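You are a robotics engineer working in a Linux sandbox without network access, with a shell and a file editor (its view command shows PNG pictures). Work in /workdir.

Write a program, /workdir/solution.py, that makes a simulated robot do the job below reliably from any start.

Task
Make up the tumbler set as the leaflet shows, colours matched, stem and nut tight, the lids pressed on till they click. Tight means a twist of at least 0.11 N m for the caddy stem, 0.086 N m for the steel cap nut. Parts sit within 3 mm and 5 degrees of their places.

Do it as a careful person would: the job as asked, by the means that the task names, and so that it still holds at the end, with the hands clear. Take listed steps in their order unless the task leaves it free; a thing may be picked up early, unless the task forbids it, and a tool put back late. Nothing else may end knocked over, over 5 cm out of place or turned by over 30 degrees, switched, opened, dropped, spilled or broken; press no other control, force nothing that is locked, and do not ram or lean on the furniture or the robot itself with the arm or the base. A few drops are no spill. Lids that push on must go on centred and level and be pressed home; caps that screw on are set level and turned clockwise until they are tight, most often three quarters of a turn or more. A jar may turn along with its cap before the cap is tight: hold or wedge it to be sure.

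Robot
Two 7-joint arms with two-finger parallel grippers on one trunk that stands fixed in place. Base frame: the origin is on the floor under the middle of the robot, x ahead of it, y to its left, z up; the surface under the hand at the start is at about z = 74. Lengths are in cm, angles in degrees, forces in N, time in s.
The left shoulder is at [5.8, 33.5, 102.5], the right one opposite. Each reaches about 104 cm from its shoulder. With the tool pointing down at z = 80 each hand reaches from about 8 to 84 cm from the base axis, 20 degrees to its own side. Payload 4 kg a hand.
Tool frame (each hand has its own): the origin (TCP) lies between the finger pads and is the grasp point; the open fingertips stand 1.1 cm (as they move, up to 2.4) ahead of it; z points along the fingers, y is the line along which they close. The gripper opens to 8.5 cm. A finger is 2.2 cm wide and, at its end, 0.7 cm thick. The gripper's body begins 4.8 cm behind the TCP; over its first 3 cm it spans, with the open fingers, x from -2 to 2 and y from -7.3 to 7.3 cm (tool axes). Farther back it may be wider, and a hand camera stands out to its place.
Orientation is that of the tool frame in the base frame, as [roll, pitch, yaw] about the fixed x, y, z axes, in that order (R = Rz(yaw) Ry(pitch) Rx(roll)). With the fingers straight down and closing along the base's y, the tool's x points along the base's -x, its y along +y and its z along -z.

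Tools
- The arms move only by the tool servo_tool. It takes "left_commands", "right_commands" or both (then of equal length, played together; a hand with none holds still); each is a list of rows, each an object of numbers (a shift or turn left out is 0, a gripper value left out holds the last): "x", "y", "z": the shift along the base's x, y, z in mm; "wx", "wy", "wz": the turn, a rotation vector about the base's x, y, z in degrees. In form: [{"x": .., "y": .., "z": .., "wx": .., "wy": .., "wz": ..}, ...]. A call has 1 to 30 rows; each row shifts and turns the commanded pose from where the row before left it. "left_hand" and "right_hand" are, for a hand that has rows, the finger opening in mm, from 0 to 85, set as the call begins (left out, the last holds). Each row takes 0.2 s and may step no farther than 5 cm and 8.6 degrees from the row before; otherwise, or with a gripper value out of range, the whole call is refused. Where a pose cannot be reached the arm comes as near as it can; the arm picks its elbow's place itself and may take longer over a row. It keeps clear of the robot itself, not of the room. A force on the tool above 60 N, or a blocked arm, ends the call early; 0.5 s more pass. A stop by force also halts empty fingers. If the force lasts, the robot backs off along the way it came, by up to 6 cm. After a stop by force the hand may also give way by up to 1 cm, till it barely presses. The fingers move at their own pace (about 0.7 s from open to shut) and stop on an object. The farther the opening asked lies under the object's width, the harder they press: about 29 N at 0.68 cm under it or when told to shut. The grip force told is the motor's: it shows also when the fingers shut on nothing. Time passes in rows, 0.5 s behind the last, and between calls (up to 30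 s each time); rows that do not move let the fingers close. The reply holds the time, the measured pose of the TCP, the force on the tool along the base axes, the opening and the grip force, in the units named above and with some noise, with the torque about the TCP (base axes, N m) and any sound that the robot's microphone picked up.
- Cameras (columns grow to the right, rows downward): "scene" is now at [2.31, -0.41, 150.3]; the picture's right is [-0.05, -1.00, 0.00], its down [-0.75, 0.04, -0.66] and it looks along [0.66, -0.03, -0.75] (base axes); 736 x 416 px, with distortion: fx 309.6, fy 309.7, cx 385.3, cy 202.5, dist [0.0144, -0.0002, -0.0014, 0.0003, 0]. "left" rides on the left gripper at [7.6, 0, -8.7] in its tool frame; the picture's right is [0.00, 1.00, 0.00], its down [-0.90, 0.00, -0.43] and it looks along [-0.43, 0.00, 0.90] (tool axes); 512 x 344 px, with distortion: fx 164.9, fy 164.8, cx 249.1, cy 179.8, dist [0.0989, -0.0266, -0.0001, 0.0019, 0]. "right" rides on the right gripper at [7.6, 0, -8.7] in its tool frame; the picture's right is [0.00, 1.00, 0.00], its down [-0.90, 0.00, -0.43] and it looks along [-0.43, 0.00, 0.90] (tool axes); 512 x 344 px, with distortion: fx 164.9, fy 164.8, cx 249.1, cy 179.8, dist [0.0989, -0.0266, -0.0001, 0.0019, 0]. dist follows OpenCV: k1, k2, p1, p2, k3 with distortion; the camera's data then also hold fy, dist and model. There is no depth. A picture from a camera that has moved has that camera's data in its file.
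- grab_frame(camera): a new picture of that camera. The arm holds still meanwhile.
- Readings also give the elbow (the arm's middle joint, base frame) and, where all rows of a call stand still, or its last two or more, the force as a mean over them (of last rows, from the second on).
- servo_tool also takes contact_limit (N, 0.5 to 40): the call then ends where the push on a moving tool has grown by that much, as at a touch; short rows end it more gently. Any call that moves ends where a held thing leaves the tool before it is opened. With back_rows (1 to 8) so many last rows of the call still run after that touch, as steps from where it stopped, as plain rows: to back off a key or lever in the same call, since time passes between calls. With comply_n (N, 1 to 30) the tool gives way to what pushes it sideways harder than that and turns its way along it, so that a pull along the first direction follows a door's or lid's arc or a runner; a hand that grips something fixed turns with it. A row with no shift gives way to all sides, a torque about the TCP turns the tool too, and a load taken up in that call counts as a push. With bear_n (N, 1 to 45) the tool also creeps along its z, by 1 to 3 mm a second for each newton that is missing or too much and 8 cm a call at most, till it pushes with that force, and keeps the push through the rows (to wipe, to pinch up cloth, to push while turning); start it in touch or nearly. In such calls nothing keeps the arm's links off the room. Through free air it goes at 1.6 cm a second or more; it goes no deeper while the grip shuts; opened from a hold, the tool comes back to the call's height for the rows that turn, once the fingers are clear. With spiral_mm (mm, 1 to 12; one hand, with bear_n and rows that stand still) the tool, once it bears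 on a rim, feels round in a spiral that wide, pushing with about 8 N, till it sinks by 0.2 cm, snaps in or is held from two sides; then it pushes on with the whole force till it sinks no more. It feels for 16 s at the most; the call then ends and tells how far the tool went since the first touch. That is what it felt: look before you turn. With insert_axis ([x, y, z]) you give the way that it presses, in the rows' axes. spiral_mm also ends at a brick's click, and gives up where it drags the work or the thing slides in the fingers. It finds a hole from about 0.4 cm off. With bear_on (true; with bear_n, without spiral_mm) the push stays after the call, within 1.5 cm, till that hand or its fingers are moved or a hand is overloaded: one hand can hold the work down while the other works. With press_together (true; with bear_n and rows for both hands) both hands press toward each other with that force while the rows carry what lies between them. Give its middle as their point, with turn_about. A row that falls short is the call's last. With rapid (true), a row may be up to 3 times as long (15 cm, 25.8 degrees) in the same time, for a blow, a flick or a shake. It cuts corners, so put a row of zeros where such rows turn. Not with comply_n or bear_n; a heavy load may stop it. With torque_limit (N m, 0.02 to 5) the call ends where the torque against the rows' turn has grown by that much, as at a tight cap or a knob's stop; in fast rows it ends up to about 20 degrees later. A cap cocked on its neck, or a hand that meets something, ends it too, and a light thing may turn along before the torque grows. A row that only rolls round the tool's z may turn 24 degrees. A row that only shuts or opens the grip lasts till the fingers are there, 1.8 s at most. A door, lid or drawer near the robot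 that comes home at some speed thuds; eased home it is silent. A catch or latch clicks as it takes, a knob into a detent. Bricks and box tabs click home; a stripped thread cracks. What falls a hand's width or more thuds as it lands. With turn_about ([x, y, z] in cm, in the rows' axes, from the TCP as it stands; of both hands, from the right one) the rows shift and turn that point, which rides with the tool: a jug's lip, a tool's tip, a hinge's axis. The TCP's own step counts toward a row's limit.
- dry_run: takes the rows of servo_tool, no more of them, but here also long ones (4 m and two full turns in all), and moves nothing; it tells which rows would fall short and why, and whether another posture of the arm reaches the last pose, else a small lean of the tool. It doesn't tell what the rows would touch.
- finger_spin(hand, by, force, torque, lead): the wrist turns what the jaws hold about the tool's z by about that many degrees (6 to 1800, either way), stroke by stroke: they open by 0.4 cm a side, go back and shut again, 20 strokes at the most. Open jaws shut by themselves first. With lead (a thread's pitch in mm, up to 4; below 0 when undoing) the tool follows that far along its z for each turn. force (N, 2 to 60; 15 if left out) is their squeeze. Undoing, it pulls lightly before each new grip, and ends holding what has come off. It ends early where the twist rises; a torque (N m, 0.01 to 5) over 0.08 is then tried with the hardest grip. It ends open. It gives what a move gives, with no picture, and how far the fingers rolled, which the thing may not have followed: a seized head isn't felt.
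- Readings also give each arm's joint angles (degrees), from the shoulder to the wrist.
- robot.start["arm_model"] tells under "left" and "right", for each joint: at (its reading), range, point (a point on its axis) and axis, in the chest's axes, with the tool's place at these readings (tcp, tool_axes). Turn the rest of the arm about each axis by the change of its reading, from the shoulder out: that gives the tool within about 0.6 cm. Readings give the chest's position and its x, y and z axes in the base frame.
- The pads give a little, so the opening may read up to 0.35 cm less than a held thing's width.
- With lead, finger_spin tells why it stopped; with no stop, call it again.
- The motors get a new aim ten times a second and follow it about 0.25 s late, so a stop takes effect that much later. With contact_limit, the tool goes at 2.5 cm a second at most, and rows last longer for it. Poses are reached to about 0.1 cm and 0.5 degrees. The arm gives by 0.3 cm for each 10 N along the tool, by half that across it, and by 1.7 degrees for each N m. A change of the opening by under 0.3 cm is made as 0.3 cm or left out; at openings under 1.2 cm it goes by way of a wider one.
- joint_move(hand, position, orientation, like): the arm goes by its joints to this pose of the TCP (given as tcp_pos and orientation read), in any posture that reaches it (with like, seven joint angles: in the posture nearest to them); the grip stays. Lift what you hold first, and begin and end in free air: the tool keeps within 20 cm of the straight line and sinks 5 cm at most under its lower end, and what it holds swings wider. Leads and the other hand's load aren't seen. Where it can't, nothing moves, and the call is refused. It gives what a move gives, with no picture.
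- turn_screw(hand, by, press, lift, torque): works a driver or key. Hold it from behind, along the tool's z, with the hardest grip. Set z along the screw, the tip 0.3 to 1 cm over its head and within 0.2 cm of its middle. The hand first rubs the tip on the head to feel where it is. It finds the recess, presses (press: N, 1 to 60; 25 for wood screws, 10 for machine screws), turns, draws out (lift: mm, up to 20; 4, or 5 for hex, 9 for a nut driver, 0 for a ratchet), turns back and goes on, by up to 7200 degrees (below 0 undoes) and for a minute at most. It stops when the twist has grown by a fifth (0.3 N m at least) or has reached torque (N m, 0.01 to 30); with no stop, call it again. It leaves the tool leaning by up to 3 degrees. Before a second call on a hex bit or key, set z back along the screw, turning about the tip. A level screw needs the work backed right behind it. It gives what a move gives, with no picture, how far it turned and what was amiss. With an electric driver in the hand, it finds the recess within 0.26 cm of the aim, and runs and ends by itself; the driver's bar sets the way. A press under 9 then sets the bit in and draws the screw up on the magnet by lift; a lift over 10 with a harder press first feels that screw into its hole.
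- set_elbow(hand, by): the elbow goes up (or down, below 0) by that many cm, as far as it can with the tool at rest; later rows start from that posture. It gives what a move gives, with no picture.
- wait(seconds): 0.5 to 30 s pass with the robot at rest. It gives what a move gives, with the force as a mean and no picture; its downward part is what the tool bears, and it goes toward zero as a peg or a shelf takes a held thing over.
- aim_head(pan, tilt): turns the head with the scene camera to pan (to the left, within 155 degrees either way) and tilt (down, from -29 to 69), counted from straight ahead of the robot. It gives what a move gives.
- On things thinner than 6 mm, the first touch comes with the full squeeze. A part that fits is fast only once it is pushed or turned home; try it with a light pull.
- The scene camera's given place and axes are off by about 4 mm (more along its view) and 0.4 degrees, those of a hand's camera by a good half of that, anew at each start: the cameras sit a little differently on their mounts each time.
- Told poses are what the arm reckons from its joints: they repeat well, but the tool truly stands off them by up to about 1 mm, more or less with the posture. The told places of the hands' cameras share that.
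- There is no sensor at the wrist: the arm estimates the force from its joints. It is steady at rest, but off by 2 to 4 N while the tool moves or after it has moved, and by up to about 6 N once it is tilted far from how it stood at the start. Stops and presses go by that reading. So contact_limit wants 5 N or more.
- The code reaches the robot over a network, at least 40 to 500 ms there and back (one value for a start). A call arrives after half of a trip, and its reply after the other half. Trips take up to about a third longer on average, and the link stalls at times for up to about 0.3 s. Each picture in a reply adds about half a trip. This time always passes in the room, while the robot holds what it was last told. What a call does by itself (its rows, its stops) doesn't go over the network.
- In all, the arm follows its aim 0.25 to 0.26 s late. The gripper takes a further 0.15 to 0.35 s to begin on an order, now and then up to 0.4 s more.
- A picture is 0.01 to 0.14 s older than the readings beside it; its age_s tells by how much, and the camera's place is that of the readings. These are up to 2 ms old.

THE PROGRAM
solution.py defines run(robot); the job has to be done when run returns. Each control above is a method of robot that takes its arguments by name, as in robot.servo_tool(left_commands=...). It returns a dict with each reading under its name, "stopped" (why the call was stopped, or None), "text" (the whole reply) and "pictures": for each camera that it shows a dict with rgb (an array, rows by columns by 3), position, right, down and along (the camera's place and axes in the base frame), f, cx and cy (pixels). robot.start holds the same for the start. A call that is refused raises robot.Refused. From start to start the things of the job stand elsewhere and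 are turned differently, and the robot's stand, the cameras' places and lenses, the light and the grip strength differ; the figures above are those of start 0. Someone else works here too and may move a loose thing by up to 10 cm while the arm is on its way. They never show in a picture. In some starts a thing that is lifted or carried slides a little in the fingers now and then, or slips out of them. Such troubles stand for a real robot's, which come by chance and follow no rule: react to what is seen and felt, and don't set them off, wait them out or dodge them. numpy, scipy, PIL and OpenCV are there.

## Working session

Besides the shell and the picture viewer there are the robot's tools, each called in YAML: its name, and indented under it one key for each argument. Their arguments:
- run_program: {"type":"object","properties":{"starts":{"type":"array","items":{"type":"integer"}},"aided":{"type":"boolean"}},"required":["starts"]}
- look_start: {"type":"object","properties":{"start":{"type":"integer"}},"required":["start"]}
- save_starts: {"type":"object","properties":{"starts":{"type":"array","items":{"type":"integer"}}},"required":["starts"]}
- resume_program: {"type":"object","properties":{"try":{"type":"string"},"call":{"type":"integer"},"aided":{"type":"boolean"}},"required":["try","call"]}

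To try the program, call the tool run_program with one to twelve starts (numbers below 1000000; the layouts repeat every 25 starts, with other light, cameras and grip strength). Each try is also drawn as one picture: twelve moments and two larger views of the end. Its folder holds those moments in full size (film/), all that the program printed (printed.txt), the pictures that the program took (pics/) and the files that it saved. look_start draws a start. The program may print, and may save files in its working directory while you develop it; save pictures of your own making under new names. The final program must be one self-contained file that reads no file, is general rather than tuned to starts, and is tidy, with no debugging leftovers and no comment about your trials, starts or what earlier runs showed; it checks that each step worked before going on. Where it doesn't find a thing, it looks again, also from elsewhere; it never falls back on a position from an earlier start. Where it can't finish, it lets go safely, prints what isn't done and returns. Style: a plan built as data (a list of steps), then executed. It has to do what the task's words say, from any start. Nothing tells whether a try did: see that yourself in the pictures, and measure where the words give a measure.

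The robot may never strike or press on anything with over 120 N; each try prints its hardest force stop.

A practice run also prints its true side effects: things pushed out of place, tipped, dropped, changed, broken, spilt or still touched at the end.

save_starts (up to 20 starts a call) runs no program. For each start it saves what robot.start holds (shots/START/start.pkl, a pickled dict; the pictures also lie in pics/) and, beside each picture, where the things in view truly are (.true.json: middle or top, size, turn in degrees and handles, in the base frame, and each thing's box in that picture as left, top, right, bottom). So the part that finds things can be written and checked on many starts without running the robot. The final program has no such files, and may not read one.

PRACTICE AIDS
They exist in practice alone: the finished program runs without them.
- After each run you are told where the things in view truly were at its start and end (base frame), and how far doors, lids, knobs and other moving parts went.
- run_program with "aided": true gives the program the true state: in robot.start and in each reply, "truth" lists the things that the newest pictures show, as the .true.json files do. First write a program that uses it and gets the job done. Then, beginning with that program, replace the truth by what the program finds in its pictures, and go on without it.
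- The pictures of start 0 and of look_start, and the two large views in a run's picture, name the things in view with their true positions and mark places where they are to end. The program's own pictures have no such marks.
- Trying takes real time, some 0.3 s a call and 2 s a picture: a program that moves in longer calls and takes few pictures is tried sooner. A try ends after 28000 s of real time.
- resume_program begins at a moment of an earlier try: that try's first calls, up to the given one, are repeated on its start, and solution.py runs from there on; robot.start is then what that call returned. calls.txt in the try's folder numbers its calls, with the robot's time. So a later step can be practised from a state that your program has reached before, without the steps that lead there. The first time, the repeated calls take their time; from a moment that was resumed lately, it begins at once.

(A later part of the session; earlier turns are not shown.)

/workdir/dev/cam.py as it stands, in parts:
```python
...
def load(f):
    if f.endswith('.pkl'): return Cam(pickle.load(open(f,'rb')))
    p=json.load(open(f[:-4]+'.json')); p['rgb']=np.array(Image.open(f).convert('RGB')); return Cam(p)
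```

```bash
cd /workdir && cat src/30_arm.py src/40_room.py
```

```text
# ----------------------------------------------------------------------------------------------
# The arms
# ----------------------------------------------------------------------------------------------

UPPER_ARM, FOREARM, WRIST_TO_TCP = 42.08, 31.43, 31.0
LONGEST_REACH = 72.6
WIDEST_WRIST_BEND = 110.0
USUAL_SWIVEL = 45.0
OPEN = 8.5


@dataclass
class Stance:
    """A tool pose with level jaws: the camera lies toward `azimuth`, and the hand leans that way by `lean`."""
    pos: np.ndarray
    azimuth: float
    lean: float

    @classmethod
    def of(cls, pose):
        return cls(pose.pos, math.degrees(math.atan2(pose.rot[0, 1], -pose.rot[1, 1])),
                   math.degrees(math.atan2(-pose.rot[2, 0], -pose.rot[2, 2])))

    @classmethod
    def aimed(cls, point, ahead, azimuth, lean):
        """The stance that has a point on its axis, so far ahead of the TCP."""
        return cls(point - ahead * cls(point, azimuth, lean).pose.axis, azimuth, lean)

    @property
    def pose(self):
        azimuth, lean = math.radians(self.azimuth), math.radians(self.lean)
        out = np.array([math.cos(azimuth), math.sin(azimuth), 0.0])
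        return Pose(self.pos, np.array([out * math.cos(lean) - UP * math.sin(lean), [out[1], -out[0], 0.0],
                                        -out * math.sin(lean) - UP * math.cos(lean)]).T)

    def shifted(self, by):
        return replace(self, pos=self.pos + by)

    def raised(self, by):
        return self.shifted(UP * by)

    def line_to(self, other, stride):
        """Stances along the straight way to another, no more than `stride` and 8 degrees apart."""
        shift, swing, tip = other.pos - self.pos, other.azimuth - self.azimuth, other.lean - self.lean
        count = max(1, math.ceil(max(np.linalg.norm(shift) / stride, math.hypot(swing, tip) / min(8.0, 4 * stride))))
        return [Stance(self.pos + share * shift, self.azimuth + share * swing, self.lean + share * tip)
                for share in np.arange(1, count + 1) / count]


def path_through(corners, stride):
    return [stance for first, second in zip(corners, corners[1:]) for stance in first.line_to(second, stride)]


class Chain:
    """The kinematics of one arm."""

    def __init__(self, start, side):
        model, chest = start["arm_model"][side], np.array(start["chest position"], float)
        self.rest, self.limits = np.array(model["at"], float), np.array(model["range"], float)
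        self.points, self.axes = np.array(model["point"]) + chest, unit(np.array(model["axis"], float))
        self.tool = Pose(np.array(model["tcp"]) + chest, np.array(model["tool_axes"], float).T)
        self.shoulder = self.points[1]
        self.outward = 1.0 if side == "left" else -1.0

    def forward(self, joints):
        """The tool's pose at these joint angles, and how it moves with each of them."""
        link, points, axes = Pose(np.zeros(3)), [], []
        for point, axis, rot in zip(self.points, self.axes, turn(self.axes * (joints - self.rest)[:, None])):
            points.append(link.place(point))
            axes.append(link.rot @ axis)
            link = link @ Pose(point - rot @ point, rot)
        tool = link @ self.tool
        return tool, np.vstack([np.cross(axes, tool.pos - np.array(points)).T / 100, np.transpose(axes)])

    def follow(self, joints, stances):
        """The joint angles after the stances, moving the joints as little as can be; None where a limit is met."""
        lowest, highest = np.minimum(self.limits[:, 0] + 4, joints), np.maximum(self.limits[:, 1] - 4, joints)
        for stance in stances:
            goal = stance.pose
            for _ in range(2):
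                tool, rates = self.forward(joints)
                miss = np.r_[(goal.pos - tool.pos) / 100, Rotation.from_matrix(goal.rot @ tool.rot.T).as_rotvec()]
                change = np.degrees(rates.T @ np.linalg.solve(rates @ rates.T + 1e-6 * np.eye(6), miss))
                joints = joints + change
                if abs(change).max() > 20:
                    return None
            if np.any(joints < lowest - 0.5) or np.any(joints > highest + 0.5):
                return None
        return joints

    def posture(self, pose):
        """Where the elbow and the wrist are at a tool pose, with the elbow swung outward as usual."""
        wrist = pose.pos - WRIST_TO_TCP * pose.axis
        span, line = np.linalg.norm(wrist - self.shoulder), unit(wrist - self.shoulder)
        along = (span ** 2 + UPPER_ARM ** 2 - FOREARM ** 2) / (2 * span)
        across = turn(-line * self.outward * USUAL_SWIVEL) @ unit(UP - line * line[2])
        return self.shoulder + along * line + math.sqrt(max(UPPER_ARM ** 2 - along ** 2, 0)) * across, wrist

    def ease(self, stance):
        """How far a stance lies within the arm's reach and the wrist's bend, in cm; below zero it is out."""
        pose = stance.pose
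        elbow, wrist = self.posture(pose)
        bend = math.degrees(math.acos(np.clip(unit(wrist - elbow) @ pose.axis, -1, 1)))
        span = np.linalg.norm(wrist - self.shoulder)
        return min(LONGEST_REACH - span, span - 32, (WIDEST_WRIST_BEND - bend) / 2, (bend - 18) / 2)

    def roll(self, stance):
        """The angle of the last joint at a stance."""
        pose = stance.pose
        elbow, wrist = self.posture(pose)
        hinge = np.cross(wrist - elbow, pose.axis) @ pose.rot
        return math.degrees(math.atan2(-self.outward * hinge[0], -hinge[1]))


@dataclass
class Hand:
    """A gripper at an opening; `load` is the part that it holds, and `hold` that part's pose in the tool frame."""
    chain: Chain
    width: float
    load: Part = None
    hold: Pose = None


class Link:
    """The robot's controls, with its newest readings."""

    def __init__(self, robot):
        self.robot, self.readings = robot, dict(robot.start)

    def call(self, control, **arguments):
        try:
            reply = getattr(self.robot, control)(**arguments)
        except self.robot.Refused as refusal:
            raise Trouble(f"{control} was refused: {refusal}") from None
        self.readings.update(reply)
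        return reply

    def picture(self, camera):
        return self.call("grab_frame", camera=camera)["pictures"][camera]


class Arm:
    """One arm with its gripper and camera."""

    def __init__(self, link, side):
        self.link, self.side = link, side
        self.chain = Chain(link.robot.start, side)
        self.aim = self.pose
        self.seat = self.pose.inverse() @ View(link.robot.start["pictures"][side]).told
        self.mount = self.balance = self.load = self.hold = None

    def read(self, name):
        return np.array(self.link.readings[f"{self.side}_{name}"], float)

    @property
    def pose(self):
        return Pose(self.read("tcp_pos"), Rotation.from_euler("xyz", self.read("orientation"), degrees=True).as_matrix())

    @property
    def stance(self):
        return Stance.of(self.pose)

    @property
    def width(self):
        return float(self.read("width"))

    @property
    def hand(self):
        return Hand(self.chain, self.width, self.load, self.hold)

    def near_turn(self, stance):
        """The stance, with its azimuth counted the short way round from the present one."""
        now = Stance.of(self.aim).azimuth
        return replace(stance, azimuth=now + wrap(stance.azimuth - now))

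    def play(self, stances, **options):
        """Send the tool through the stances, one row each; returns the last reply."""
        for first in range(0, len(stances), 30):
            rows = []
            for stance in stances[first:first + 30]:
                goal = stance.pose
                twist = Rotation.from_matrix(goal.rot @ self.aim.rot.T).as_rotvec(degrees=True)
                values = np.round(np.r_[10 * (goal.pos - self.aim.pos), twist], 4)
                rows.append(dict(zip(("x", "y", "z", "wx", "wy", "wz"), values.tolist())))
                self.aim = goal
            reply = self.link.call("servo_tool", **{f"{self.side}_commands": rows}, **options)
            if reply["stopped"] or "bear_n" in options or np.linalg.norm(self.pose.pos - self.aim.pos) > 1.5:
                self.aim = self.pose
                break
        return reply

    def sweep(self, stances):
        """Go through stances in free air."""
        stopped = self.play(stances)["stopped"]
        if stopped or np.linalg.norm(self.pose.pos - stances[-1].pos) > 1.5:
            raise Trouble(f"the {self.side} hand did not get through: {stopped or 'out of reach'}")

    def glide(self, goal, stride=2.0, **options):
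        """Move straight to a stance."""
        return self.play(Stance.of(self.aim).line_to(self.near_turn(goal), stride), **options)

    def stay(self, rows, **options):
        """Rows that stand still."""
        reply = self.link.call("servo_tool", **{f"{self.side}_commands": [{"x": 0.0}] * rows}, **options)
        if reply["stopped"] or "bear_n" in options:
            self.aim = self.pose
        return reply

    def settle(self, goal, within=0.06):
        """Come to rest on a stance in free air, as exactly as the joints allow."""
        goal = self.near_turn(goal)
        for _ in range(3):
            self.play(Stance.of(self.aim).line_to(goal, 1.5) + [goal] * 3)
            if np.linalg.norm(self.pose.pos - goal.pos) < within:
                return
            self.aim = self.pose
        if np.linalg.norm(self.pose.pos - goal.pos) > 0.5:
            raise Trouble(f"the {self.side} hand does not get to its place")

    def jaws(self, width):
        """Set the opening and wait for the fingers."""
        return self.stay(1, **{f"{self.side}_hand": float(np.clip(10 * width, 0, 85))})

    def swing_to(self, stance, joints):
        """Go by the joints to a stance, in the posture nearest to the given one."""
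        orientation = Rotation.from_matrix(stance.pose.rot).as_euler("xyz", degrees=True)
        self.link.call("joint_move", hand=self.side, position=stance.pos.tolist(), orientation=orientation.tolist(),
                       like=[float(angle) for angle in joints])
        self.aim = self.pose

    def tidy_elbow(self):
        rise = self.chain.posture(self.pose)[0][2] - self.read("elbow")[2]
        if abs(rise) > 2.0:
            self.link.call("set_elbow", hand=self.side, by=float(rise))
            self.aim = self.pose

    def look(self):
        view = View(self.link.picture(self.side), self.mount, balance=self.balance)
        view.hand = (view.told @ self.seat.inverse(), self.width)
        return view

# ----------------------------------------------------------------------------------------------
# Keeping clear of things
# ----------------------------------------------------------------------------------------------

BOX_CORNERS = grid([0, 1], [0, 1], [0, 1])
TURNING_PLACES = ((48, 22, 101), (42, 12, 103), (42, 34, 106))


class Room:
    """What a hand has to keep clear of: points on the things that stand about, and the surfaces under them."""

    def __init__(self, things, trays, caddy):
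        self.trays, self.caddy = trays, caddy
        rims = [tray.place(square_outline(TRAY_HALF, 0.8)) for tray in trays]
        self.points = np.concatenate([thing.skin() for thing in things] + rims + [np.zeros((1, 3))])

    def floor(self, places):
        heights = floor_at(places, self.trays)
        if self.caddy.pose:
            heights[abs(self.caddy.pose.local(places)[:, :2]).max(axis=1) < CADDY_HALF + 0.3] = CADDY_TOP
        return heights

    def hand_gap(self, stance, width):
        """How far the hand is from the nearest thing (3 at most), and how high above the surface under it."""
        pose, boxes = stance.pose, hand_boxes(width)
        points = pose.local(self.points)
        points = points[np.all((points > boxes.min(axis=(0, 1)) - 3) & (points < boxes.max(axis=(0, 1)) + 3), axis=1)]
        outside = np.maximum(np.maximum(boxes[:, 0] - points[:, None], points[:, None] - boxes[:, 1]), 0)
        corners = pose.place(boxes[:, BOX_CORNERS, [0, 1, 2]].reshape(-1, 3))
        return np.linalg.norm(outside, axis=2).min(initial=3.0), np.min(corners[:, 2] - self.floor(corners))

    def part_gap(self, part):
        """How far a part is from the nearest thing or surface."""
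        points, skin = part.pose.local(self.points), part.skin()
        gaps = [np.hypot(np.maximum(flat(points) - radius, 0),
                         np.maximum(abs(points[:, 2] - (top + bottom) / 2) - (top - bottom) / 2, 0)).min()
                for radius, bottom, top in part.shape.sections]
        return min(*gaps, np.min(skin[:, 2] - self.floor(skin)))

    def gap(self, hand, stance):
        """How far a hand, with what it holds, would be from everything."""
        gaps = self.hand_gap(stance, hand.width)
        return min(*gaps, self.part_gap(replace(hand.load, pose=stance.pose @ hand.hold)) if hand.load else 3.0)

    def free(self, hand, corners):
        """Whether a way keeps within reach and well clear, or at least as clear as its ends are."""
        margin = min(1.8, self.gap(hand, corners[0]) - 0.15, self.gap(hand, corners[-1]) - 0.15)
        ease = min(0.0, hand.chain.ease(corners[0]) - 0.1)
        return margin > 0 and all(hand.chain.ease(stance) >= ease and self.gap(hand, stance) >= margin
                                  for stance in path_through(corners, 1.5))

    def way_out(self, hand, stance, place=TURNING_PLACES[0]):
        """The corners of a free way from a stance to a place near the robot, with the hand upright there; or None."""
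        home = Stance(np.array(place, float) * [1, hand.chain.outward, 1], stance.azimuth, 0.0)
        inward = unit((hand.chain.shoulder - stance.pos) * [1, 1, 0])
        headroom = max(rise for rise in range(9) if rise == 0 or hand.chain.ease(stance.raised(rise)) > 0)
        for rise, back in sorted(grid([0, 3, 7, 12, 18, 25], [0, 4, 10, 20]).tolist(), key=sum):
            for lean in (stance.lean, 0.0):
                corner = Stance(stance.pos + UP * rise + inward * back, stance.azimuth, lean)
                corners = [stance, stance.raised(min(rise, headroom)), corner, home]
                if hand.chain.ease(corner) > 0 and self.free(hand, corners):
                    return corners
        return None

    def ways(self, hand, start, goal):
        """Free ways between two stances, the simplest first.

        A way is one list of corners, or two: to a place near the robot, and on from there once the wrist has rolled.
        """
        goal = replace(goal, azimuth=start.azimuth + wrap(goal.azimuth - start.azimuth))
        if abs(goal.azimuth - start.azimuth) < 100:
            heights = max(start.pos[2], goal.pos[2]) + np.array([0, 3, 7, 12])
            for corners in [[start, goal]] + [[start, start.raised(height - start.pos[2]),
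                                               goal.raised(height - goal.pos[2]), goal] for height in heights]:
                if self.free(hand, corners):
                    yield [corners]
                    break
        for place in TURNING_PLACES:
            out, back = self.way_out(hand, start, place), self.way_out(hand, goal, place)
            if out and back and all(self.gap(hand, replace(out[-1], azimuth=way)) > 1.8 for way in range(0, 360, 20)):
                yield [out, back[::-1]]


def travel(room, arm, goal, then=()):
    """Take a hand through free air to a stance from which it can go on through the stances `then`, if there is a way."""
    arm.tidy_elbow()
    for way in room.ways(arm.hand, Stance.of(arm.aim), goal):
        end = way[-1][-1]
        onward = path_through([end] + [replace(stance, azimuth=end.azimuth) for stance in then], 3.5)
        legs = [path_through(corners, 3.5) for corners in way]
        joints = arm.read("joint angles")
        if len(way) == 2:
            joints = arm.chain.follow(joints, legs[0])
            if joints is None:
                continue
            joints[6] = wrap(joints[6] - arm.chain.outward * (way[1][0].azimuth - way[0][-1].azimuth))
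        if len(way) == 2 and abs(joints[6]) > 172 or arm.chain.follow(joints, legs[-1] + onward) is None:
            continue
        if len(way) == 2:
            arm.sweep(legs[0])
            arm.swing_to(way[1][0], joints)
        arm.sweep(legs[-1])
        arm.settle(goal, within=0.3)
        return True
    return False
```

```bash
cd /workdir && cat src/50_bench.py src/60_job.py
```

```text
# ----------------------------------------------------------------------------------------------
# What is known of the table
# ----------------------------------------------------------------------------------------------

class Bench:
    """The caddy, the trays and the parts, where they were last seen; a part that is not found has no pose."""

    def __init__(self):
        self.caddy, self.trays = Caddy(None), {}
        self.parts = [Part(kind, colour) for kind in ("tumbler", "boot", "lid") for colour in COLOURS]
        self.parts += [Part("stem", "wood"), Part("grip", "brown")] + [Part("holder", "wood") for _ in COLOURS]
        self.parts += [Part("straw", "steel") for _ in COLOURS] + [Part("nut", "steel")]

    def of_kind(self, kind):
        return [part for part in self.parts if part.kind == kind]

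    def part(self, kind, colour=None):
        return next(part for part in self.of_kind(kind) if colour in (None, part.colour))

    def things(self, *but):
        return [thing for thing in [self.caddy] + self.parts if thing.pose is not None and thing not in but]

    def room(self, *but):
        return Room(self.things(*but), list(self.trays.values()), self.caddy)

    def move_caddy(self, pose):
        """The caddy is now at this pose, and all that is fitted to it with it."""
        change = pose @ self.caddy.pose.inverse()
        for part in self.parts:
            if part.fitted:
                part.pose = change @ part.pose
        self.caddy.pose = pose

    def stand_straws(self):
        for straw, holder in zip(self.of_kind("straw"), self.of_kind("holder")):
            straw.pose = holder.pose

    def search(self, view, parts):
        """Look anywhere in a view for those of the parts that have no pose."""
        trays = list(self.trays.values())
        spot_all(view, [part for part in parts if part.pose is None and part.colour in TINTS], trays, self.things())

    def sighted(self, view, part, within=1.2):
        """Whether a standing part shows near its place (None if that is hidden); if so its pose is measured anew."""
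        trays = list(self.trays.values())
        others = [thing for thing in self.things(part) if flat(thing.pose.pos - part.pose.pos) > 1.0]
        pose, score = spot(view, part, trays, others, part.pose.pos, within)
        if pose is None or score < 0.55:
            return None if pose is None else False
        fit = measure([view], part, pose, others=others, search=0.6)
        part.pose = fit.pose if fit.good else pose
        return True

# ----------------------------------------------------------------------------------------------
# Handling parts
# ----------------------------------------------------------------------------------------------

@dataclass(frozen=True)
class Fitting:
    """How a kind of part is held and where it goes.

    The jaws take it by `diameter`, between the heights `lowest` and `top`, with one of the `leans`. When fitted, its
    foot is `seat` above the caddy's top, having gone `depth` into or over the part of the kind `base`.
    """
    diameter: float
    lowest: float
    top: float
    leans: tuple
    seat: float
    depth: float
    base: str = None

    def stance(self, foot, azimuth, lean):
        tips = self.lowest + 1.1 * abs(math.sin(math.radians(lean)))
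        bite = min(1.5, (self.top - tips) / 2 / math.cos(math.radians(lean)))
        pinch = foot + UP * (tips + bite * math.cos(math.radians(lean)))
        return Stance.aimed(pinch, tip_reach(self.diameter) - bite, azimuth, lean)


FITTINGS = {
    "stem": Fitting(1.8, 11.7, 15.0, (0, 8, 15, 25), 0.0, 1.1),
    "grip": Fitting(4.4, 0.3, 1.8, (0, 10, 20), 15.0, 2.9, "stem"),
    "nut": Fitting(1.8, 0.3, 1.3, (0,), 16.8, 1.1, "grip"),
    "boot": Fitting(5.0, 1.45, 2.6, (12, 18, 24), -1.2, 1.2),
    "tumbler": Fitting(4.2, 6.5, 9.5, (10, 18, 26, 0), -0.8, 2.2, "boot"),
    "lid": Fitting(4.4, 0.65, 1.7, (0, 8, 15, 22), 8.0, 0.7, "tumbler"),
    "straw": Fitting(1.2, 11.0, 14.2, (20, 10, 30, 0, -10, 40, 50), -0.5, 10.2, "lid"),
}
SLACK = 1.8
PARKED = (42.0, 52.0, 104.0)
PARKED_JOINTS = (-75, 34, -79, 89, 33, 84, 130)
WORKING_X = 58.0
CALIBRATION_VIEWS = ((12, 0, 5), (5, 0, 30), (7, 55, 10), (7, 110, 0))


def reaches(room, arm, stance_at, width, rise):
    """The ways round at which a hand can come down by `rise` to a stance, as (merit, stance), the best first."""
    found = []
    for azimuth in range(0, 360, 10):
        stance = stance_at(azimuth)
        ease = min(arm.chain.ease(stance), arm.chain.ease(stance.raised(rise + 3)))
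        roll = arm.chain.roll(stance)
        if ease > 0 and abs(roll) < 162:
            gaps = np.array([room.hand_gap(stance.raised(height), width) for height in np.linspace(0, rise, 4)])
            gap, above_floor = gaps.min(axis=0)
            if gap > 0.3 and above_floor > 0.12:
                found.append((min(gap, 1.6) + 0.15 * min(ease, 4) - abs(roll - 130) / 700, stance))
    return sorted(found, key=lambda entry: -entry[0])


class Job:
    def __init__(self, robot):
        self.link = Link(robot)
        self.arms = [Arm(self.link, side) for side in ("left", "right")]
        self.bench = Bench()
        self.caddy_home = None

    # -- moving about

    def go(self, arm, choices, rise=0.0):
        """Take a hand to `rise` above the first of the stances that it can get to; returns that stance."""
        for other in self.arms:
            if other is not arm:
                self.park(other)
        room = self.bench.room(arm.load)
        for stance in choices:
            if arm.chain.ease(stance.raised(rise)) > 0 and travel(room, arm, stance.raised(rise), then=[stance]):
                return arm.near_turn(stance)
        raise Trouble(f"the {arm.side} hand finds no free way")

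    def park(self, arm):
        """Take a hand aside, out of the other's way and the scene camera's view."""
        parked = Stance(np.array(PARKED) * [1, arm.chain.outward, 1], 180 + 45 * arm.chain.outward, 0)
        shoulder_upright = arm.read("joint angles")[1] > 0
        if shoulder_upright and (np.linalg.norm(arm.pose.pos - parked.pos) < 3
                                 or travel(self.bench.room(arm.load), arm, parked)):
            return
        if arm.pose.pos[2] < 99:
            raise Trouble(f"the {arm.side} hand finds no way aside")
        arm.swing_to(parked, PARKED_JOINTS)

    def look(self, arm):
        view = arm.look()
        if arm.load:
            arm.load.pose = view.hand[0] @ arm.hold
        return view

    # -- looking over the table

    def survey(self):
        bench = self.bench
        for arm in self.arms:
            self.park(arm)
        view = View(self.link.picture("scene"))
        caddy = find_caddy(view)
        if caddy is None:
            raise Trouble("the caddy is not to be seen")
        bench.caddy.pose = caddy.pose
        bench.caddy.colours = ring_colours(view, bench.caddy)
        for arm in self.arms:
            tray = find_tray(view, bench.caddy, arm.chain.outward)
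            if tray:
                bench.trays[arm.side] = tray
        bench.search(view, bench.parts)
        bench.stand_straws()

    def calibrate(self, arm):
        """Find how the hand's camera sits on its mount, from several views of the caddy's rings."""
        caddy, views = self.bench.caddy, []
        inward = unit((arm.chain.shoulder - caddy.pose.pos) * [1, 1, 0])
        for height, swing, lean in CALIBRATION_VIEWS:
            self.go(arm, [Stance(caddy.pose.pos + back * inward + UP * height, 180 + arm.chain.outward * swing, lean)
                          for back in (2, 5, 8, 11)])
            views.append(self.look(arm))
        near = steps(2.0, 0.15)
        start = best_match(views[:1], caddy, caddy.pose, grid(near, near, [0], [0], [0], steps(3, 1)))[0]
        fit = measure(views, caddy, start, Freedom((2, 2, 0.05, 0.05, 0.05, 10)), mount_spread=(0.3,) * 3 + (0.4,) * 3)
        if fit.support < 0.8:
            raise Trouble("the caddy's rings are not where they were seen")
        arm.mount, arm.balance = views[0].told.inverse() @ views[0].pose, views[0].balance
        return Pose(np.r_[fit.pose.pos[:2], CADDY_TOP], turn(UP * fit.pose.yaw))

    def look_over(self, arm):
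        """Look down on an arm's side of the table and place what stands there."""
        bench = self.bench
        tray = bench.trays.get(arm.side)
        middle = tray.pos[1] if tray else bench.caddy.pose.pos[1] + 28 * arm.chain.outward
        self.go(arm, [Stance(np.array([x, middle, 100.0]), 180 + 15 * arm.chain.outward, 12) for x in (63, 58)])
        view = self.look(arm)
        tray = find_tray(view, bench.caddy, arm.chain.outward)
        if tray:
            bench.trays[arm.side] = tray
        for part in bench.parts:
            if part.pose and not part.fitted and part.kind != "straw" and abs(part.pose.pos[1] - middle) < 30:
                bench.sighted(view, part, 1.8)
        bench.search(view, bench.parts)
        bench.stand_straws()
        nut = bench.part("nut")
        if nut.pose is None and arm.side == "right":
            pose, score = spot(view, nut, list(bench.trays.values()), bench.things())
            nut.pose = pose if score > 0.8 else None

    def get_bearings(self):
        bench, (left, right) = self.bench, self.arms
        self.survey()
        pose = self.calibrate(right)
        shift = pose.pos - bench.caddy.pose.pos
        for part in bench.parts:
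            part.pose = part.pose and part.pose.shifted(shift)
        bench.trays = {side: tray.shifted(shift) for side, tray in bench.trays.items()}
        bench.caddy.pose = pose
        self.look_over(right)
        self.draw_caddy_near()
        self.calibrate(left)
        self.look_over(left)

    def measure_caddy(self, view, search=0.8):
        bench = self.bench
        fit = measure([view], bench.caddy, bench.caddy.pose, LYING_FLAT, bench.things(bench.caddy), search)
        if fit.good:
            bench.move_caddy(fit.pose)
        return fit.good

    def draw_caddy_near(self):
        """Pinch the wood between the near wells and slide the caddy to where the hands reach over it upright."""
        bench, arm = self.bench, self.arms[1]
        caddy = bench.caddy

        def pinch():
            return Stance.aimed(caddy.pose.place([-4.4, 0, -0.7]), tip_reach(4.1), 180 + caddy.pose.yaw, 0)

        arm.jaws(5.3)
        self.go(arm, [pinch()], 4.0)
        if not self.measure_caddy(self.look(arm), 1.5):
            raise Trouble("the caddy is not where it was")
        self.caddy_home = self.caddy_home or caddy.pose
        stance, shift = pinch(), np.array([WORKING_X - caddy.pose.pos[0], 0, 0])
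        arm.settle(stance.raised(1.5), 0.15)
        arm.glide(stance, 0.5, contact_limit=8)
        arm.jaws(3.3)
        arm.glide(stance.shifted(shift), 0.8)
        arm.jaws(5.3)
        bench.move_caddy(caddy.pose.shifted(shift))
        arm.settle(stance.shifted(shift).raised(5), 0.3)
        if not self.measure_caddy(self.look(arm), 1.5):
            raise Trouble("the caddy did not come along")

    # -- picking up

    def seat(self, part, colour=None):
        """Where the foot of a part is to end."""
        caddy = self.bench.caddy
        middle = caddy.pose.pos if part.kind in ("stem", "grip", "nut") else caddy.well(colour or part.colour)
        return middle + UP * FITTINGS[part.kind].seat

    def grasps(self, arm, part, foot, lean, rise):
        """The stances from which a hand can take a part at a place, or leave it there."""
        fitting = FITTINGS[part.kind]
        stacked = [other for other in self.bench.parts if other.pose and flat(other.pose.pos - foot) < 1.0]
        return reaches(self.bench.room(part, *stacked), arm, lambda azimuth: fitting.stance(foot, azimuth, lean),
                       fitting.diameter + SLACK, rise)

    def with_way_out(self, arm, part, foot, grasps, rise):
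        """Those of the best grasps from which there is a free way for the hand with the part in it."""
        room = self.bench.room(part)
        for _, stance in grasps[:8]:
            hand = Hand(arm.chain, FITTINGS[part.kind].diameter, part, stance.pose.inverse() @ Pose(foot))
            if room.way_out(hand, stance.raised(rise)):
                yield stance

    def choose_hand(self, part, source, goal, rise, leans=None):
        """The arm and the lean that best take a part from one place to another, or None."""
        choices = []
        for arm in self.arms:
            for rank, lean in enumerate(leans or FITTINGS[part.kind].leans):
                taking = self.grasps(arm, part, source, lean, 4.0)
                leaving = taking and self.grasps(arm, part, goal, lean, rise)
                if len(taking) > 1 and len(leaving) > 1:
                    choices.append((0.12 * rank - min(taking[1][0], leaving[1][0]), arm, lean, taking, leaving))
        for _, arm, lean, taking, leaving in sorted(choices, key=lambda choice: choice[0]):
            if any(self.with_way_out(arm, part, source, taking, 4.0)) and any(
                    self.with_way_out(arm, part, goal, leaving, rise)):
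                return arm, lean
        return None

    def go_over(self, arm, part, foot, lean, rise):
        """Take a hand to `rise` above the stance from which it takes a part at a place, or leaves it there."""
        return self.go(arm, self.with_way_out(arm, part, foot, self.grasps(arm, part, foot, lean, rise), rise), rise)

    def pick(self, arm, part, lean):
        fitting = FITTINGS[part.kind]
        arm.jaws(OPEN)
        stance = self.go_over(arm, part, part.pose.pos, lean, 4.0)
        view = self.look(arm)
        if part.kind == "straw":
            fit = measure([view], part, part.pose, Freedom((1, 1, 0.001, 2, 2, 0.001)), self.bench.things(part), 0.5)
            part.pose = fit.pose
        elif not self.bench.sighted(view, part):
            raise Trouble(f"the {part.name} is not where it was")
        stance = fitting.stance(part.pose.pos, stance.azimuth, lean)
        arm.jaws(fitting.diameter + SLACK)
        arm.glide(stance.raised(0.5), 0.6, contact_limit=10)
        arm.settle(stance)
        arm.jaws(fitting.diameter - 0.8)
        arm.load, arm.hold = part, arm.pose.inverse() @ part.pose
        arm.hold.pos[1] = 0.0
        return stance

    def hand_over(self, part, goal, rise):
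        """Leave a part on a free spot from which the other hand can take it to the goal."""
        bench, source = self.bench, part.pose
        room = bench.room(part)
        spots = grid(np.arange(50.0, 76, 2), bench.caddy.pose.pos[1] + np.arange(-30.0, 31, 2), [0])
        spots[:, 2] = room.floor(spots)
        reach = part.shape.radius + 1.5
        level = np.all([room.floor(spots + reach * spoke) == spots[:, 2] for spoke in ring(12)], axis=0)
        tall = room.points[room.points[:, 2] > TRAY_RIM + 0.1]
        spots = [spot for spot in spots[level & (spots[:, 2] < CADDY_TOP)]
                 if flat(tall - spot).min() > part.shape.radius + 2.5 and flat(room.points - spot).min() > reach]
        for spot in sorted(spots, key=lambda spot: max(flat(spot - arm.chain.shoulder) for arm in self.arms))[:12]:
            first = self.choose_hand(part, source.pos, spot, 2.0, (0, 10, 20, 30))
            if first and self.choose_hand(part, spot, goal, rise):
                arm, lean = first
                self.pick(arm, part, lean)
                self.put_down(arm, spot)
                return
        raise Trouble(f"neither hand can bring the {part.name} to its place")

    def measure_load(self, arm, view):
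        """Measure how the held part sits between the pads."""
        part, tool = arm.load, view.hand[0]
        across = tool.rot[:, 1]
        axes = np.array([np.cross(across, part.pose.axis), across, part.pose.axis]).T
        pivot = UP * part.pose.local(tool.pos)[2]
        fit = measure([view], part, part.pose, Freedom((0.08, 0.03, 0.03, 0.5, 1.0, 0.001), axes, pivot))
        print("load", fit.support, fit.points, (fit.pose.pos - part.pose.pos) @ axes, fit.pose.tilt)
        part.pose, arm.hold = fit.pose, tool.inverse() @ fit.pose
```

```bash
cd /workdir && for f in dev/tail_exp.py dev/e2.py dev/e3.py dev/build.sh dev/lib.py dev/show.py dev/fake.py dev/t_plan.py dev/plan_all.sh; do echo "#### $f"; cat $f; done; ls runs runs/010_start4; cat runs/010_start4/printed.txt | tail -60
```

```text
#### dev/tail_exp.py

# ---------------- dev helpers -----------------
import pickle, time
from PIL import Image
np.set_printoptions(precision=2, suppress=True, linewidth=170)
_call = Link.call
VERB = [True]
def _logged(self, control, **k):
    r = _call(self, control, **k)
    Link.n = getattr(Link, 'n', 0) + 1
    if VERB[0] and control != 'grab_frame':
        h = k.get('hand') or ('left' if 'left_commands' in k else 'right')
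        extra = [l for l in r['text'].split('\n') if not l.startswith(('clock', 'left_', 'right_', 'chest', 'head')) and 'joints allow' not in l]
        opts = {a: b for a, b in k.items() if not a.endswith('commands') and a != 'hand'}
        if opts or extra or VERB[0] > 1:
            print(Link.n, r['clock'], control[:5], h[0], opts, r[h + '_tcp_pos'], 'F', r[h + '_force'], 'T', r[h + '_wrist_torque'], 'w', r[h + '_width'], r[h + '_grasp_force'], '|'.join(extra))
    return r
Link.call = _logged

import sys, io, os, types
class _P(pickle.Pickler):
    def persistent_id(self, o):
        if o is ROBOT[0]: return 'robot'
        if isinstance(o, type) and globals().get(o.__name__) is o and o.__name__ in KINDS: return o.__name__
class _U(pickle.Unpickler):
    def persistent_load(self, n): return ROBOT[0] if n == 'robot' else globals()[n]
KINDS = ('Job', 'Bench', 'Arm', 'Link', 'Chain', 'Pose', 'Part', 'Caddy', 'Stance', 'View')
ROBOT = [object()]
def dump(o, name):
    with open(name, 'wb') as f: _P(f).dump(o)
def undump(name):
    with open(name, 'rb') as f: return _U(f).load()
def checkpoint(job, tag):
    job.link.readings.pop('pictures', None)
    job.n = Link.n; dump(job, f'ck_{tag}.pkl'); print('CHECKPOINT', tag, 'call', Link.n)
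def restore(robot, path):
    ROBOT[0] = robot; job = undump('/workdir/runs/' + path); Link.n = job.n; return job
_look = Job.look
def _saved_look(self, arm):
    v = _look(self, arm)
    dump(dict(pic=self.link.readings['pictures'][arm.side], mount=arm.mount, balance=arm.balance, hand=v.hand, bench=self.bench, load=arm.load, hold=arm.hold), f'v{Link.n:03d}.pkl')
    return v
Job.look = _saved_look
#### dev/e2.py
def run(robot):
    ROBOT[0] = robot
    job = Job(robot); VERB[0] = 0
    job.get_bearings(); print([(p.name, p.pose and p.pose.pos.round(2).tolist()) for p in job.bench.parts], job.bench.caddy.pose.pos, [a.mount.pos for a in job.arms])
    checkpoint(job, 'near')
    VERB[0] = 1
    stem = job.bench.part('stem'); arm, lean = job.choose_hand(stem, stem.pose.pos, job.seat(stem), 3.0); print(arm.side, lean)
    st = job.pick(arm, stem, lean); print(stem.pose.pos, arm.hold.pos)
    job.look(arm); VERB[0] = 2
    arm.glide(st.raised(1), .3); arm.glide(st.raised(4), .5); arm.stay(2); job.look(arm)
    VERB[0] = 1
    st = job.go_over(arm, stem, job.seat(stem), lean, 1.8)
    job.look(arm)
    checkpoint(job, 'hover')
#### dev/e3.py
def run(robot):
    job = restore(robot, '009_start4/ck_hover.pkl'); arm = job.arms[1]; b = job.bench; stem = b.part('stem'); VERB[0] = 2
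    v = job.look(arm); job.measure_load(arm, v); print(job.measure_caddy(v), b.caddy.pose.pos)
    tool = Stance.of(v.hand[0]); st = tool.shifted(job.seat(stem) - stem.pose.pos); print('seat', st)
    arm.settle(st.raised(1.4))
    arm.glide(st.raised(-0.1), 0.2, contact_limit=6); arm.stay(3); job.look(arm)
    arm.stay(5, bear_n=8, insert_axis=[0, 0, -1]); job.look(arm)
    arm.jaws(3.0); job.look(arm)
    stem.pose = Pose(job.seat(stem) + UP * (arm.pose.pos[2] - st.pos[2])); arm.load = None
    up = FITTINGS['stem'].stance(stem.pose.pos, 160, 0)
    arm.settle(up); job.look(arm)
    checkpoint(job, 'up')
    r = job.link.call('finger_spin', hand='right', by=360, force=15, torque=0.14, lead=1.25); print(r['text']); job.look(arm)
    r = job.link.call('finger_spin', hand='right', by=1080, force=15, torque=0.14, lead=1.25); job.look(arm)
#### dev/build.sh
#!/bin/bash
# usage: build.sh [tail files...]
cd /workdir; cat src/[0-9]*.py "$@" > solution.py; python -m py_compile solution.py
#### dev/lib.py
import glob, json, pickle, sys, time
import numpy as np
from PIL import Image, ImageDraw
exec(''.join(open(f).read() for f in sorted(glob.glob('/workdir/src/[0-8]*.py'))),globals())
np.set_printoptions(precision=2,suppress=True,linewidth=170)
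def pic(f):
    if f.endswith('.pkl'): return pickle.load(open(f,'rb'))
    p=json.load(open(f[:-4]+'.json')); p['rgb']=np.array(Image.open(f).convert('RGB')); return p
NOM=Pose(np.array([7.58,0,-8.7]),np.array([[0,1,0],[-0.9028,0,-0.43],[-0.43,0,0.9028]]).T)
def handview(f,mount=None,width=8.5):
    p=pic(f); v=View(p,mount); v.hand=(v.told@NOM.inverse(),width); return v
def truth(s):
    th={}
    for c in ['scene','left','right']:
        for t in json.load(open(f'/workdir/shots/{s%25}/pics/000_{c}.true.json'))['things']:
            th[(t['name'],tuple(t['centre']))]=t
    out={}
    for (n,c),t in th.items():
        w=n.split(); k={'tumbler caddy':'caddy','steel straw':'straw','round caddy grip':'grip'}.get(n) or w[0]+' '+w[-1]
        out.setdefault(k,[]).append(np.array([c[0],c[1],t['foot_top_z'][0],t['yaw']]))
    return out
def draw(view,items,scale=3,box=None):
    im=Image.fromarray(view.image.astype(np.uint8)); im=im.resize((im.width*scale,im.height*scale),Image.BICUBIC); d=ImageDraw.Draw(im); allp=[]
    for thing,pose,others in items:
        _,px,_=view.edges(thing,pose,others); allp.append(px)
        for u,v in (px+.5)*scale: d.rectangle([u-.5,v-.5,u+.5,v+.5],fill=(255,0,0))
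    if box=='auto':
        a=np.concatenate(allp)
        if not len(a): return im
        box=np.r_[a.min(0)-12,a.max(0)+12]
    return im.crop(tuple(int(b*scale) for b in box)) if box is not None else im
def sheet(ims,out,cols,cell=None):
    if cell: 
        ims=[m.resize((max(1,int(m.width*min(cell/m.width,cell/m.height))),max(1,int(m.height*min(cell/m.width,cell/m.height)))),Image.LANCZOS) for m in ims]
    w=max(m.width for m in ims);h=max(m.height for m in ims); W=Image.new('RGB',(w*cols,h*((len(ims)+cols-1)//cols)))
    for i,m in enumerate(ims): W.paste(m,((i%cols)*w,(i//cols)*h))
    W.save(out)
KINDS = ('Job', 'Bench', 'Arm', 'Link', 'Chain', 'Pose', 'Part', 'Caddy', 'Stance', 'View')
class _U(pickle.Unpickler):
    def persistent_load(self, n): return None if n == 'robot' else globals()[n]
def undump(name): return _U(open(name,'rb')).load()
def saved(f):
    d=undump(f); v=View(d['pic'],d['mount'],d['hand'],d['balance']); return v,d
#### dev/show.py
# usage: show.py out cols box(l,t,r,b) scale [raw] files...
import sys; sys.path.insert(0,'/workdir/dev')
from lib import *
out,cols,box,sc=sys.argv[1],int(sys.argv[2]),tuple(map(int,sys.argv[3].split(','))),int(sys.argv[4]); fs=sys.argv[5:]; raw=fs[0]=='raw'; ims=[]
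for f in fs[raw:]:
    v,d=saved(f); th=d['bench'].things()
    im=draw(v,[] if raw else [(t,t.pose,[o for o in th if o is not t]) for t in th],sc,box); ImageDraw.Draw(im).text((3,3),f[-22:],fill=(255,255,0)); ims.append(im)
sheet(ims,out,cols)
#### dev/fake.py
"""Kinematic stand-in for planner tests (dev only)."""
import sys; sys.path.insert(0,'/workdir/dev')
from lib import *
class Refused(Exception): pass
class Fake:
    Refused=Refused
    def __init__(s,n):
        s.start=pickle.load(open(f'/workdir/shots/{n}/start.pkl','rb')); s.clock=0; s.calls=0
        s.C={h:Chain(s.start,h) for h in ('left','right')}; s.q={h:np.array(s.start[h+'_joint angles']) for h in s.C}
        s.aim={h:s.C[h].forward(s.q[h])[0] for h in s.C}; s.w={h:8.5 for h in s.C}
    def elbow(s,h,q):
        C=s.C[h]; link=Pose(np.zeros(3))
        for p,r in list(zip(C.points,turn(C.axes*(q-C.rest)[:,None])))[:3]: link=link@Pose(p-r@p,r)
        return link.place(C.points[3])
    def reply(s):
        r=dict(stopped=None,text='',clock=s.clock); s.calls+=1
        for h in s.C:
            t=s.C[h].forward(s.q[h])[0]
            r.update({h+'_tcp_pos':t.pos,h+'_orientation':Rotation.from_matrix(t.rot).as_euler('xyz',degrees=True),h+'_joint angles':s.q[h],h+'_width':s.w[h],h+'_elbow':s.elbow(h,s.q[h]),h+'_force':np.zeros(3)})
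        return r
    def ik(s,h,g):
        C=s.C[h]; q=s.q[h]
        for _ in range(3):
            t,J=C.forward(q); m=np.r_[(g.pos-t.pos)/100,Rotation.from_matrix(g.rot@t.rot.T).as_rotvec()]
            q=q+np.degrees(J.T@np.linalg.solve(J@J.T+1e-5*np.eye(6),m))
        if np.any(q<C.limits[:,0]-.5) or np.any(q>C.limits[:,1]+.5): print('   FAKE: limit',h,q.round())
        s.q[h]=q
    def servo_tool(s,**k):
        for h in s.C:
            if h+'_hand' in k: s.w[h]=k[h+'_hand']/10
            for r in k.get(h+'_commands',[]):
                d=np.array([r.get(a,0) for a in 'xyz'])/10; w=np.array([r.get('w'+a,0) for a in 'xyz'])
                if np.linalg.norm(d)>5 or np.linalg.norm(w)>8.6: raise Refused(f'row too long {d} {w}')
                s.aim[h]=Pose(s.aim[h].pos+d,turn(w)@s.aim[h].rot); s.clock+=.2
                if d.any() or w.any(): s.ik(h,s.aim[h])
        s.clock+=.9; return s.reply()
    def set_elbow(s,hand,by):
        C=s.C[hand]; goal=s.elbow(hand,s.q[hand])[2]+by
        for _ in range(80):
            q=s.q[hand]; n=np.linalg.svd(C.forward(q)[1])[2][-1]*2; z=s.elbow(hand,q)[2]
            c=min((q+n,q-n),key=lambda x:abs(s.elbow(hand,x)[2]-goal))
            if abs(s.elbow(hand,c)[2]-goal)>=abs(z-goal) or np.any(c<C.limits[:,0]) or np.any(c>C.limits[:,1]): break
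            s.q[hand]=c; s.ik(hand,s.aim[hand])
        s.clock+=2; return s.reply()
    def grab_frame(s,camera): return dict(pictures={camera:s.scene})
    def joint_move(s,hand,position,orientation,like):
        s.q[hand]=np.array(like,float); s.aim[hand]=Pose(np.array(position),Rotation.from_euler('xyz',orientation,degrees=True).as_matrix()); s.ik(hand,s.aim[hand]); s.ik(hand,s.aim[hand]); return s.reply()
#### dev/t_plan.py
import sys; sys.path.insert(0,'/workdir/dev')
from fake import *
class J(Job):
    def look(s,arm):
        if arm.load: arm.load.pose=arm.pose@arm.hold
    def measure_caddy(s,*a): return True
    def put_down(s,arm,foot,rise=2.0,fitted=False):
        part=arm.load; lean=round(arm.stance.lean)
        arm.glide(arm.stance.raised(4))
        st=s.go_over(arm,part,foot,lean,rise); arm.glide(st); arm.jaws(FITTINGS[part.kind].diameter+SLACK)
        part.pose=Pose(foot); part.fitted=fitted; arm.load=None; arm.glide(st.raised(4)); s.log+=f' {part.colour[0]}{part.kind[0]}:{arm.side[0]}{lean}/{st.azimuth%360:.0f}'
Bench.sighted=lambda *a:True
def measure_(v,t,p,*a,**k): return Fit(p,1,99)
for n in map(int,sys.argv[1:]):
    t0=time.time(); f=Fake(n); f.scene=pic(f'/workdir/runs/005_start{n}/x_scene.pkl'); job=J(f); job.log=''; job.survey(); b=job.bench
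    b.part('nut').pose=spot(handview(f'/workdir/runs/005_start{n}/x_r0.pkl'),b.part('nut'),list(b.trays.values()),b.things())[0]
    import lib; m=lib.measure; lib.measure=measure_
    try:
        for arm in job.arms[::-1]:
            inward = unit((arm.chain.shoulder - b.caddy.pose.pos) * [1, 1, 0])
            for height, swing, lean in CALIBRATION_VIEWS:
                job.go(arm, [Stance(b.caddy.pose.pos + back * inward + UP * height, 180 + arm.chain.outward * swing, lean) for back in (2, 5, 8, 11)])
            if arm.side=='right': job.draw_caddy_near()
        order=[(b.part(k),None) for k in ('stem','grip','nut')]+[(b.part(k,c),c) for k in ('boot','tumbler','lid') for c in COLOURS]+list(zip(b.of_kind('straw'),COLOURS))
        for part,c in order:
            try:
                goal=job.seat(part,c); rise=FITTINGS[part.kind].depth+1.2
                ch=job.choose_hand(part,part.pose.pos,goal,rise)
                if ch is None and part.kind=='straw': raise Trouble('no hand')
                if ch is None: job.hand_over(part,goal,rise); job.log+='*'; ch=job.choose_hand(part,part.pose.pos,goal,rise)
                job.pick(ch[0],part,ch[1]); job.put_down(ch[0],goal,rise,True)
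            except Trouble as e:
                job.log+=f' [{part.name} {c}: {e}]'; part.pose=Pose(goal)
                for a in job.arms: a.load=None
    except Trouble as e: job.log+=f' [{e}]'
    lib.measure=m
    print(n,job.log,f'calls {f.calls} clock {f.clock:.0f} cpu {time.time()-t0:.0f}')
#### dev/plan_all.sh
cd /workdir; export OMP_NUM_THREADS=1 OPENBLAS_NUM_THREADS=1
(timeout 560 python dev/t_plan.py 4 2 1 3 5 6 > /tmp/a.txt 2>&1 &  timeout 560 python dev/t_plan.py 7 8 9 10 11 12 > /tmp/b.txt 2>&1; wait); cat /tmp/a.txt /tmp/b.txt | cut -c1-700
runs:
003_start1
004_start0
005_start1
005_start10
005_start11
005_start12
005_start2
005_start3
005_start4
005_start5
005_start6
005_start7
005_start8
005_start9
006_start2
007_start4
008_start4
009_start4
010_start4

runs/010_start4:
calls.txt
ck_up.pkl
film
film.png
pics
printed.txt
solution.py
v071.pkl
v076.pkl
v078.pkl
v080.pkl
v086.pkl
v088.pkl
v090.pkl
load 0.9101123595505618 89 [0.16 0.06 0.01] 0.4506848767208272
True [57.91  0.07 76.2 ]
seat Stance(pos=array([57.63, -0.09, 90.43]), azimuth=-170.19208322733712, lean=7.85324064908665)
72 126.9 servo r {} [57.48, -0.16, 91.8] F [0.7, -0.2, 2.3] T [-0.06, 0.49, -0.09] w 1.8 26.2 
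73 128.4 servo r {} [57.65, -0.13, 91.81] F [0.0, -0.8, 1.8] T [-0.01, 0.25, -0.16] w 1.8 25.9 
74 130.9 servo r {'contact_limit': 6} [57.74, -0.05, 90.84] F [0.6, -0.3, 2.1] T [0.14, 0.21, 0.14] w 1.8 26.2 stopped in row 8 (right hand): the force on the tool changed by as much as was asked; the commanded pose now lies on the row's line, as far along as the tool got
75 132.2 servo r {} [57.74, -0.05, 90.84] F [0.7, -0.5, 1.7] T [0.11, 0.2, 0.15] w 1.8 26.0 
77 134.2 servo r {'bear_n': 8, 'insert_axis': [0, 0, -1]} [57.73, -0.05, 90.83] F [1.2, -0.6, 7.2] T [0.08, 0.3, 0.13] w 1.8 26.6 
79 136.2 servo r {'right_hand': 30.0} [57.74, -0.05, 90.83] F [0.1, -0.6, 1.6] T [0.07, 0.25, 0.14] w 2.96 0.1 
81 139.1 servo r {} [57.89, 0.0, 90.25] F [0.9, -0.2, -1.2] T [-0.06, 0.04, -0.24] w 2.96 0.1 
82 145.8 servo r {} [57.85, 0.05, 90.57] F [-0.4, -0.1, 0.6] T [-0.14, -0.02, -0.09] w 2.96 0.1 
83 152.7 servo r {} [57.73, 0.12, 90.75] F [1.2, -0.7, -0.3] T [0.06, 0.2, -0.08] w 2.96 0.0 right hand out of reach, approached as far as the arm can: row 28 (row 28: joint 7 at its end (1 is at the shoulder); short by 0.2 cm and 4.0 degrees)
84 153.6 servo r {} [57.66, 0.08, 90.8] F [1.3, -0.3, -0.5] T [0.01, 0.26, -0.12] w 2.96 0.0 right hand out of reach, approached as far as the arm can: row 1 (row 1: joint 7 at its end (1 is at the shoulder); short by 0.1 cm and 6.0 degrees)
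85 154.5 servo r {} [57.53, 0.17, 90.65] F [1.3, -0.7, -0.3] T [0.18, 0.16, 0.02] w 2.96 0.0 right hand out of reach, approached as far as the arm can: row 1 (row 1: joint 7 at its end (1 is at the shoulder); short by 0.2 cm and 5.0 degrees)
CHECKPOINT up call 86
87 200.4 finge r {'by': 360, 'force': 15, 'torque': 0.14, 'lead': 1.25} [57.67, -0.38, 89.63] F [-0.7, -0.7, 1.0] T [0.1, 0.06, -0.19] w 2.64 0.1 fingers rolled: 360.0|strokes: 4
clock: 200.4
left_tcp_pos: [41.97, 52.06, 103.95]
left_orientation: [-179.8, -0.2, -135.0]
left_force: [0.3, -0.8, 0.1]
left_mean force: [0.3, -0.92, 0.12]
left_wrist_torque: [0.12, 0.0, 0.0]
left_width: 8.53
left_grasp_force: 0.1
left_joint angles: [-74.1, 31.0, -73.7, 89.4, 29.7, 82.2, 133.5]
left_elbow: [10.79, 53.58, 138.89]
right_tcp_pos: [57.67, -0.38, 89.63]
right_orientation: [179.6, -0.4, 1.4]
right_force: [-0.7, -0.7, 1.0]
right_mean force: [-0.2, -1.37, 0.88]
right_wrist_torque: [0.1, 0.06, -0.19]
right_width: 2.64
right_grasp_force: 0.1
right_joint angles: [48.7, 51.0, 37.4, 61.8, -28.7, 75.4, -13.9]
right_elbow: [28.29, -8.68, 128.6]
chest position: [-0.01, 0.0, 102.47]
chest axes: [[1.0, 0.0, 0.0], [0.0, 1.0, 0.0], [0.0, 0.0, 1.0]]
head pan, tilt: [3.1, 49.0]
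fingers rolled: 360.0
strokes: 4
89 261.5 finge r {'by': 1080, 'force': 15, 'torque': 0.14, 'lead': 1.25} [57.63, -0.44, 89.41] F [0.4, -0.3, 0.3] T [-0.18, -0.01, -0.12] w 2.64 0.0 fingers rolled: 870.0|strokes: 6
```

View /workdir/start0/pics/000_scene.png

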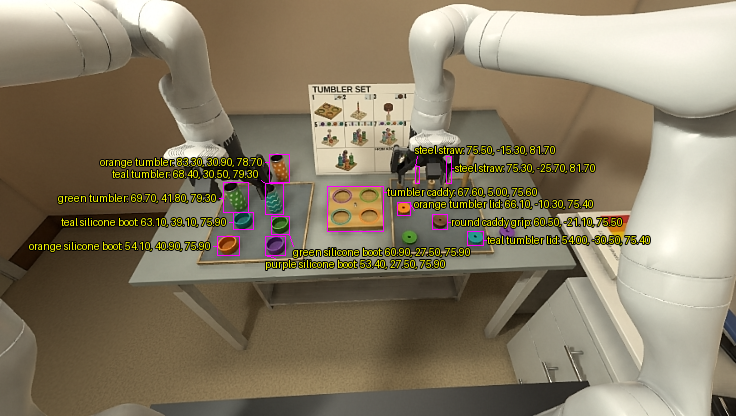

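```bash
cd /workdir && python dev/show.py /tmp/a.png 3 130,100,380,344 2 raw runs/010_start4/v086.pkl runs/010_start4/v088.pkl runs/010_start4/v090.pkl; tail -5 runs/010_start4/calls.txt | cut -c1-200; python - <<'E'
import pickle
s=pickle.load(open('/workdir/shots/4/start.pkl','rb'))
print(s['arm_model']['right']['range'], s.keys())
E
```

```text
86 154.7 s grab_frame
87 200.4 s finger_spin
88 200.6 s grab_frame
89 261.5 s finger_spin
90 261.7 s grab_frame
[[-175.0, 175.0], [-126.0, 126.0], [-175.0, 175.0], [2.0, 145.0], [-175.0, 175.0], [-117.0, 117.0], [-175.0, 175.0]] dict_keys(['stopped', 'text', 'clock', 'left_tcp_pos', 'left_orientation', 'left_force', 'left_wrist_torque', 'left_width', 'left_grasp_force', 'left_joint angles', 'left_elbow', 'right_tcp_pos', 'right_orientation', 'right_force', 'right_wrist_torque', 'right_width', 'right_grasp_force', 'right_joint angles', 'right_elbow', 'chest position', 'chest axes', 'head pan, tilt', 'pictures', 'arm_model'])
```

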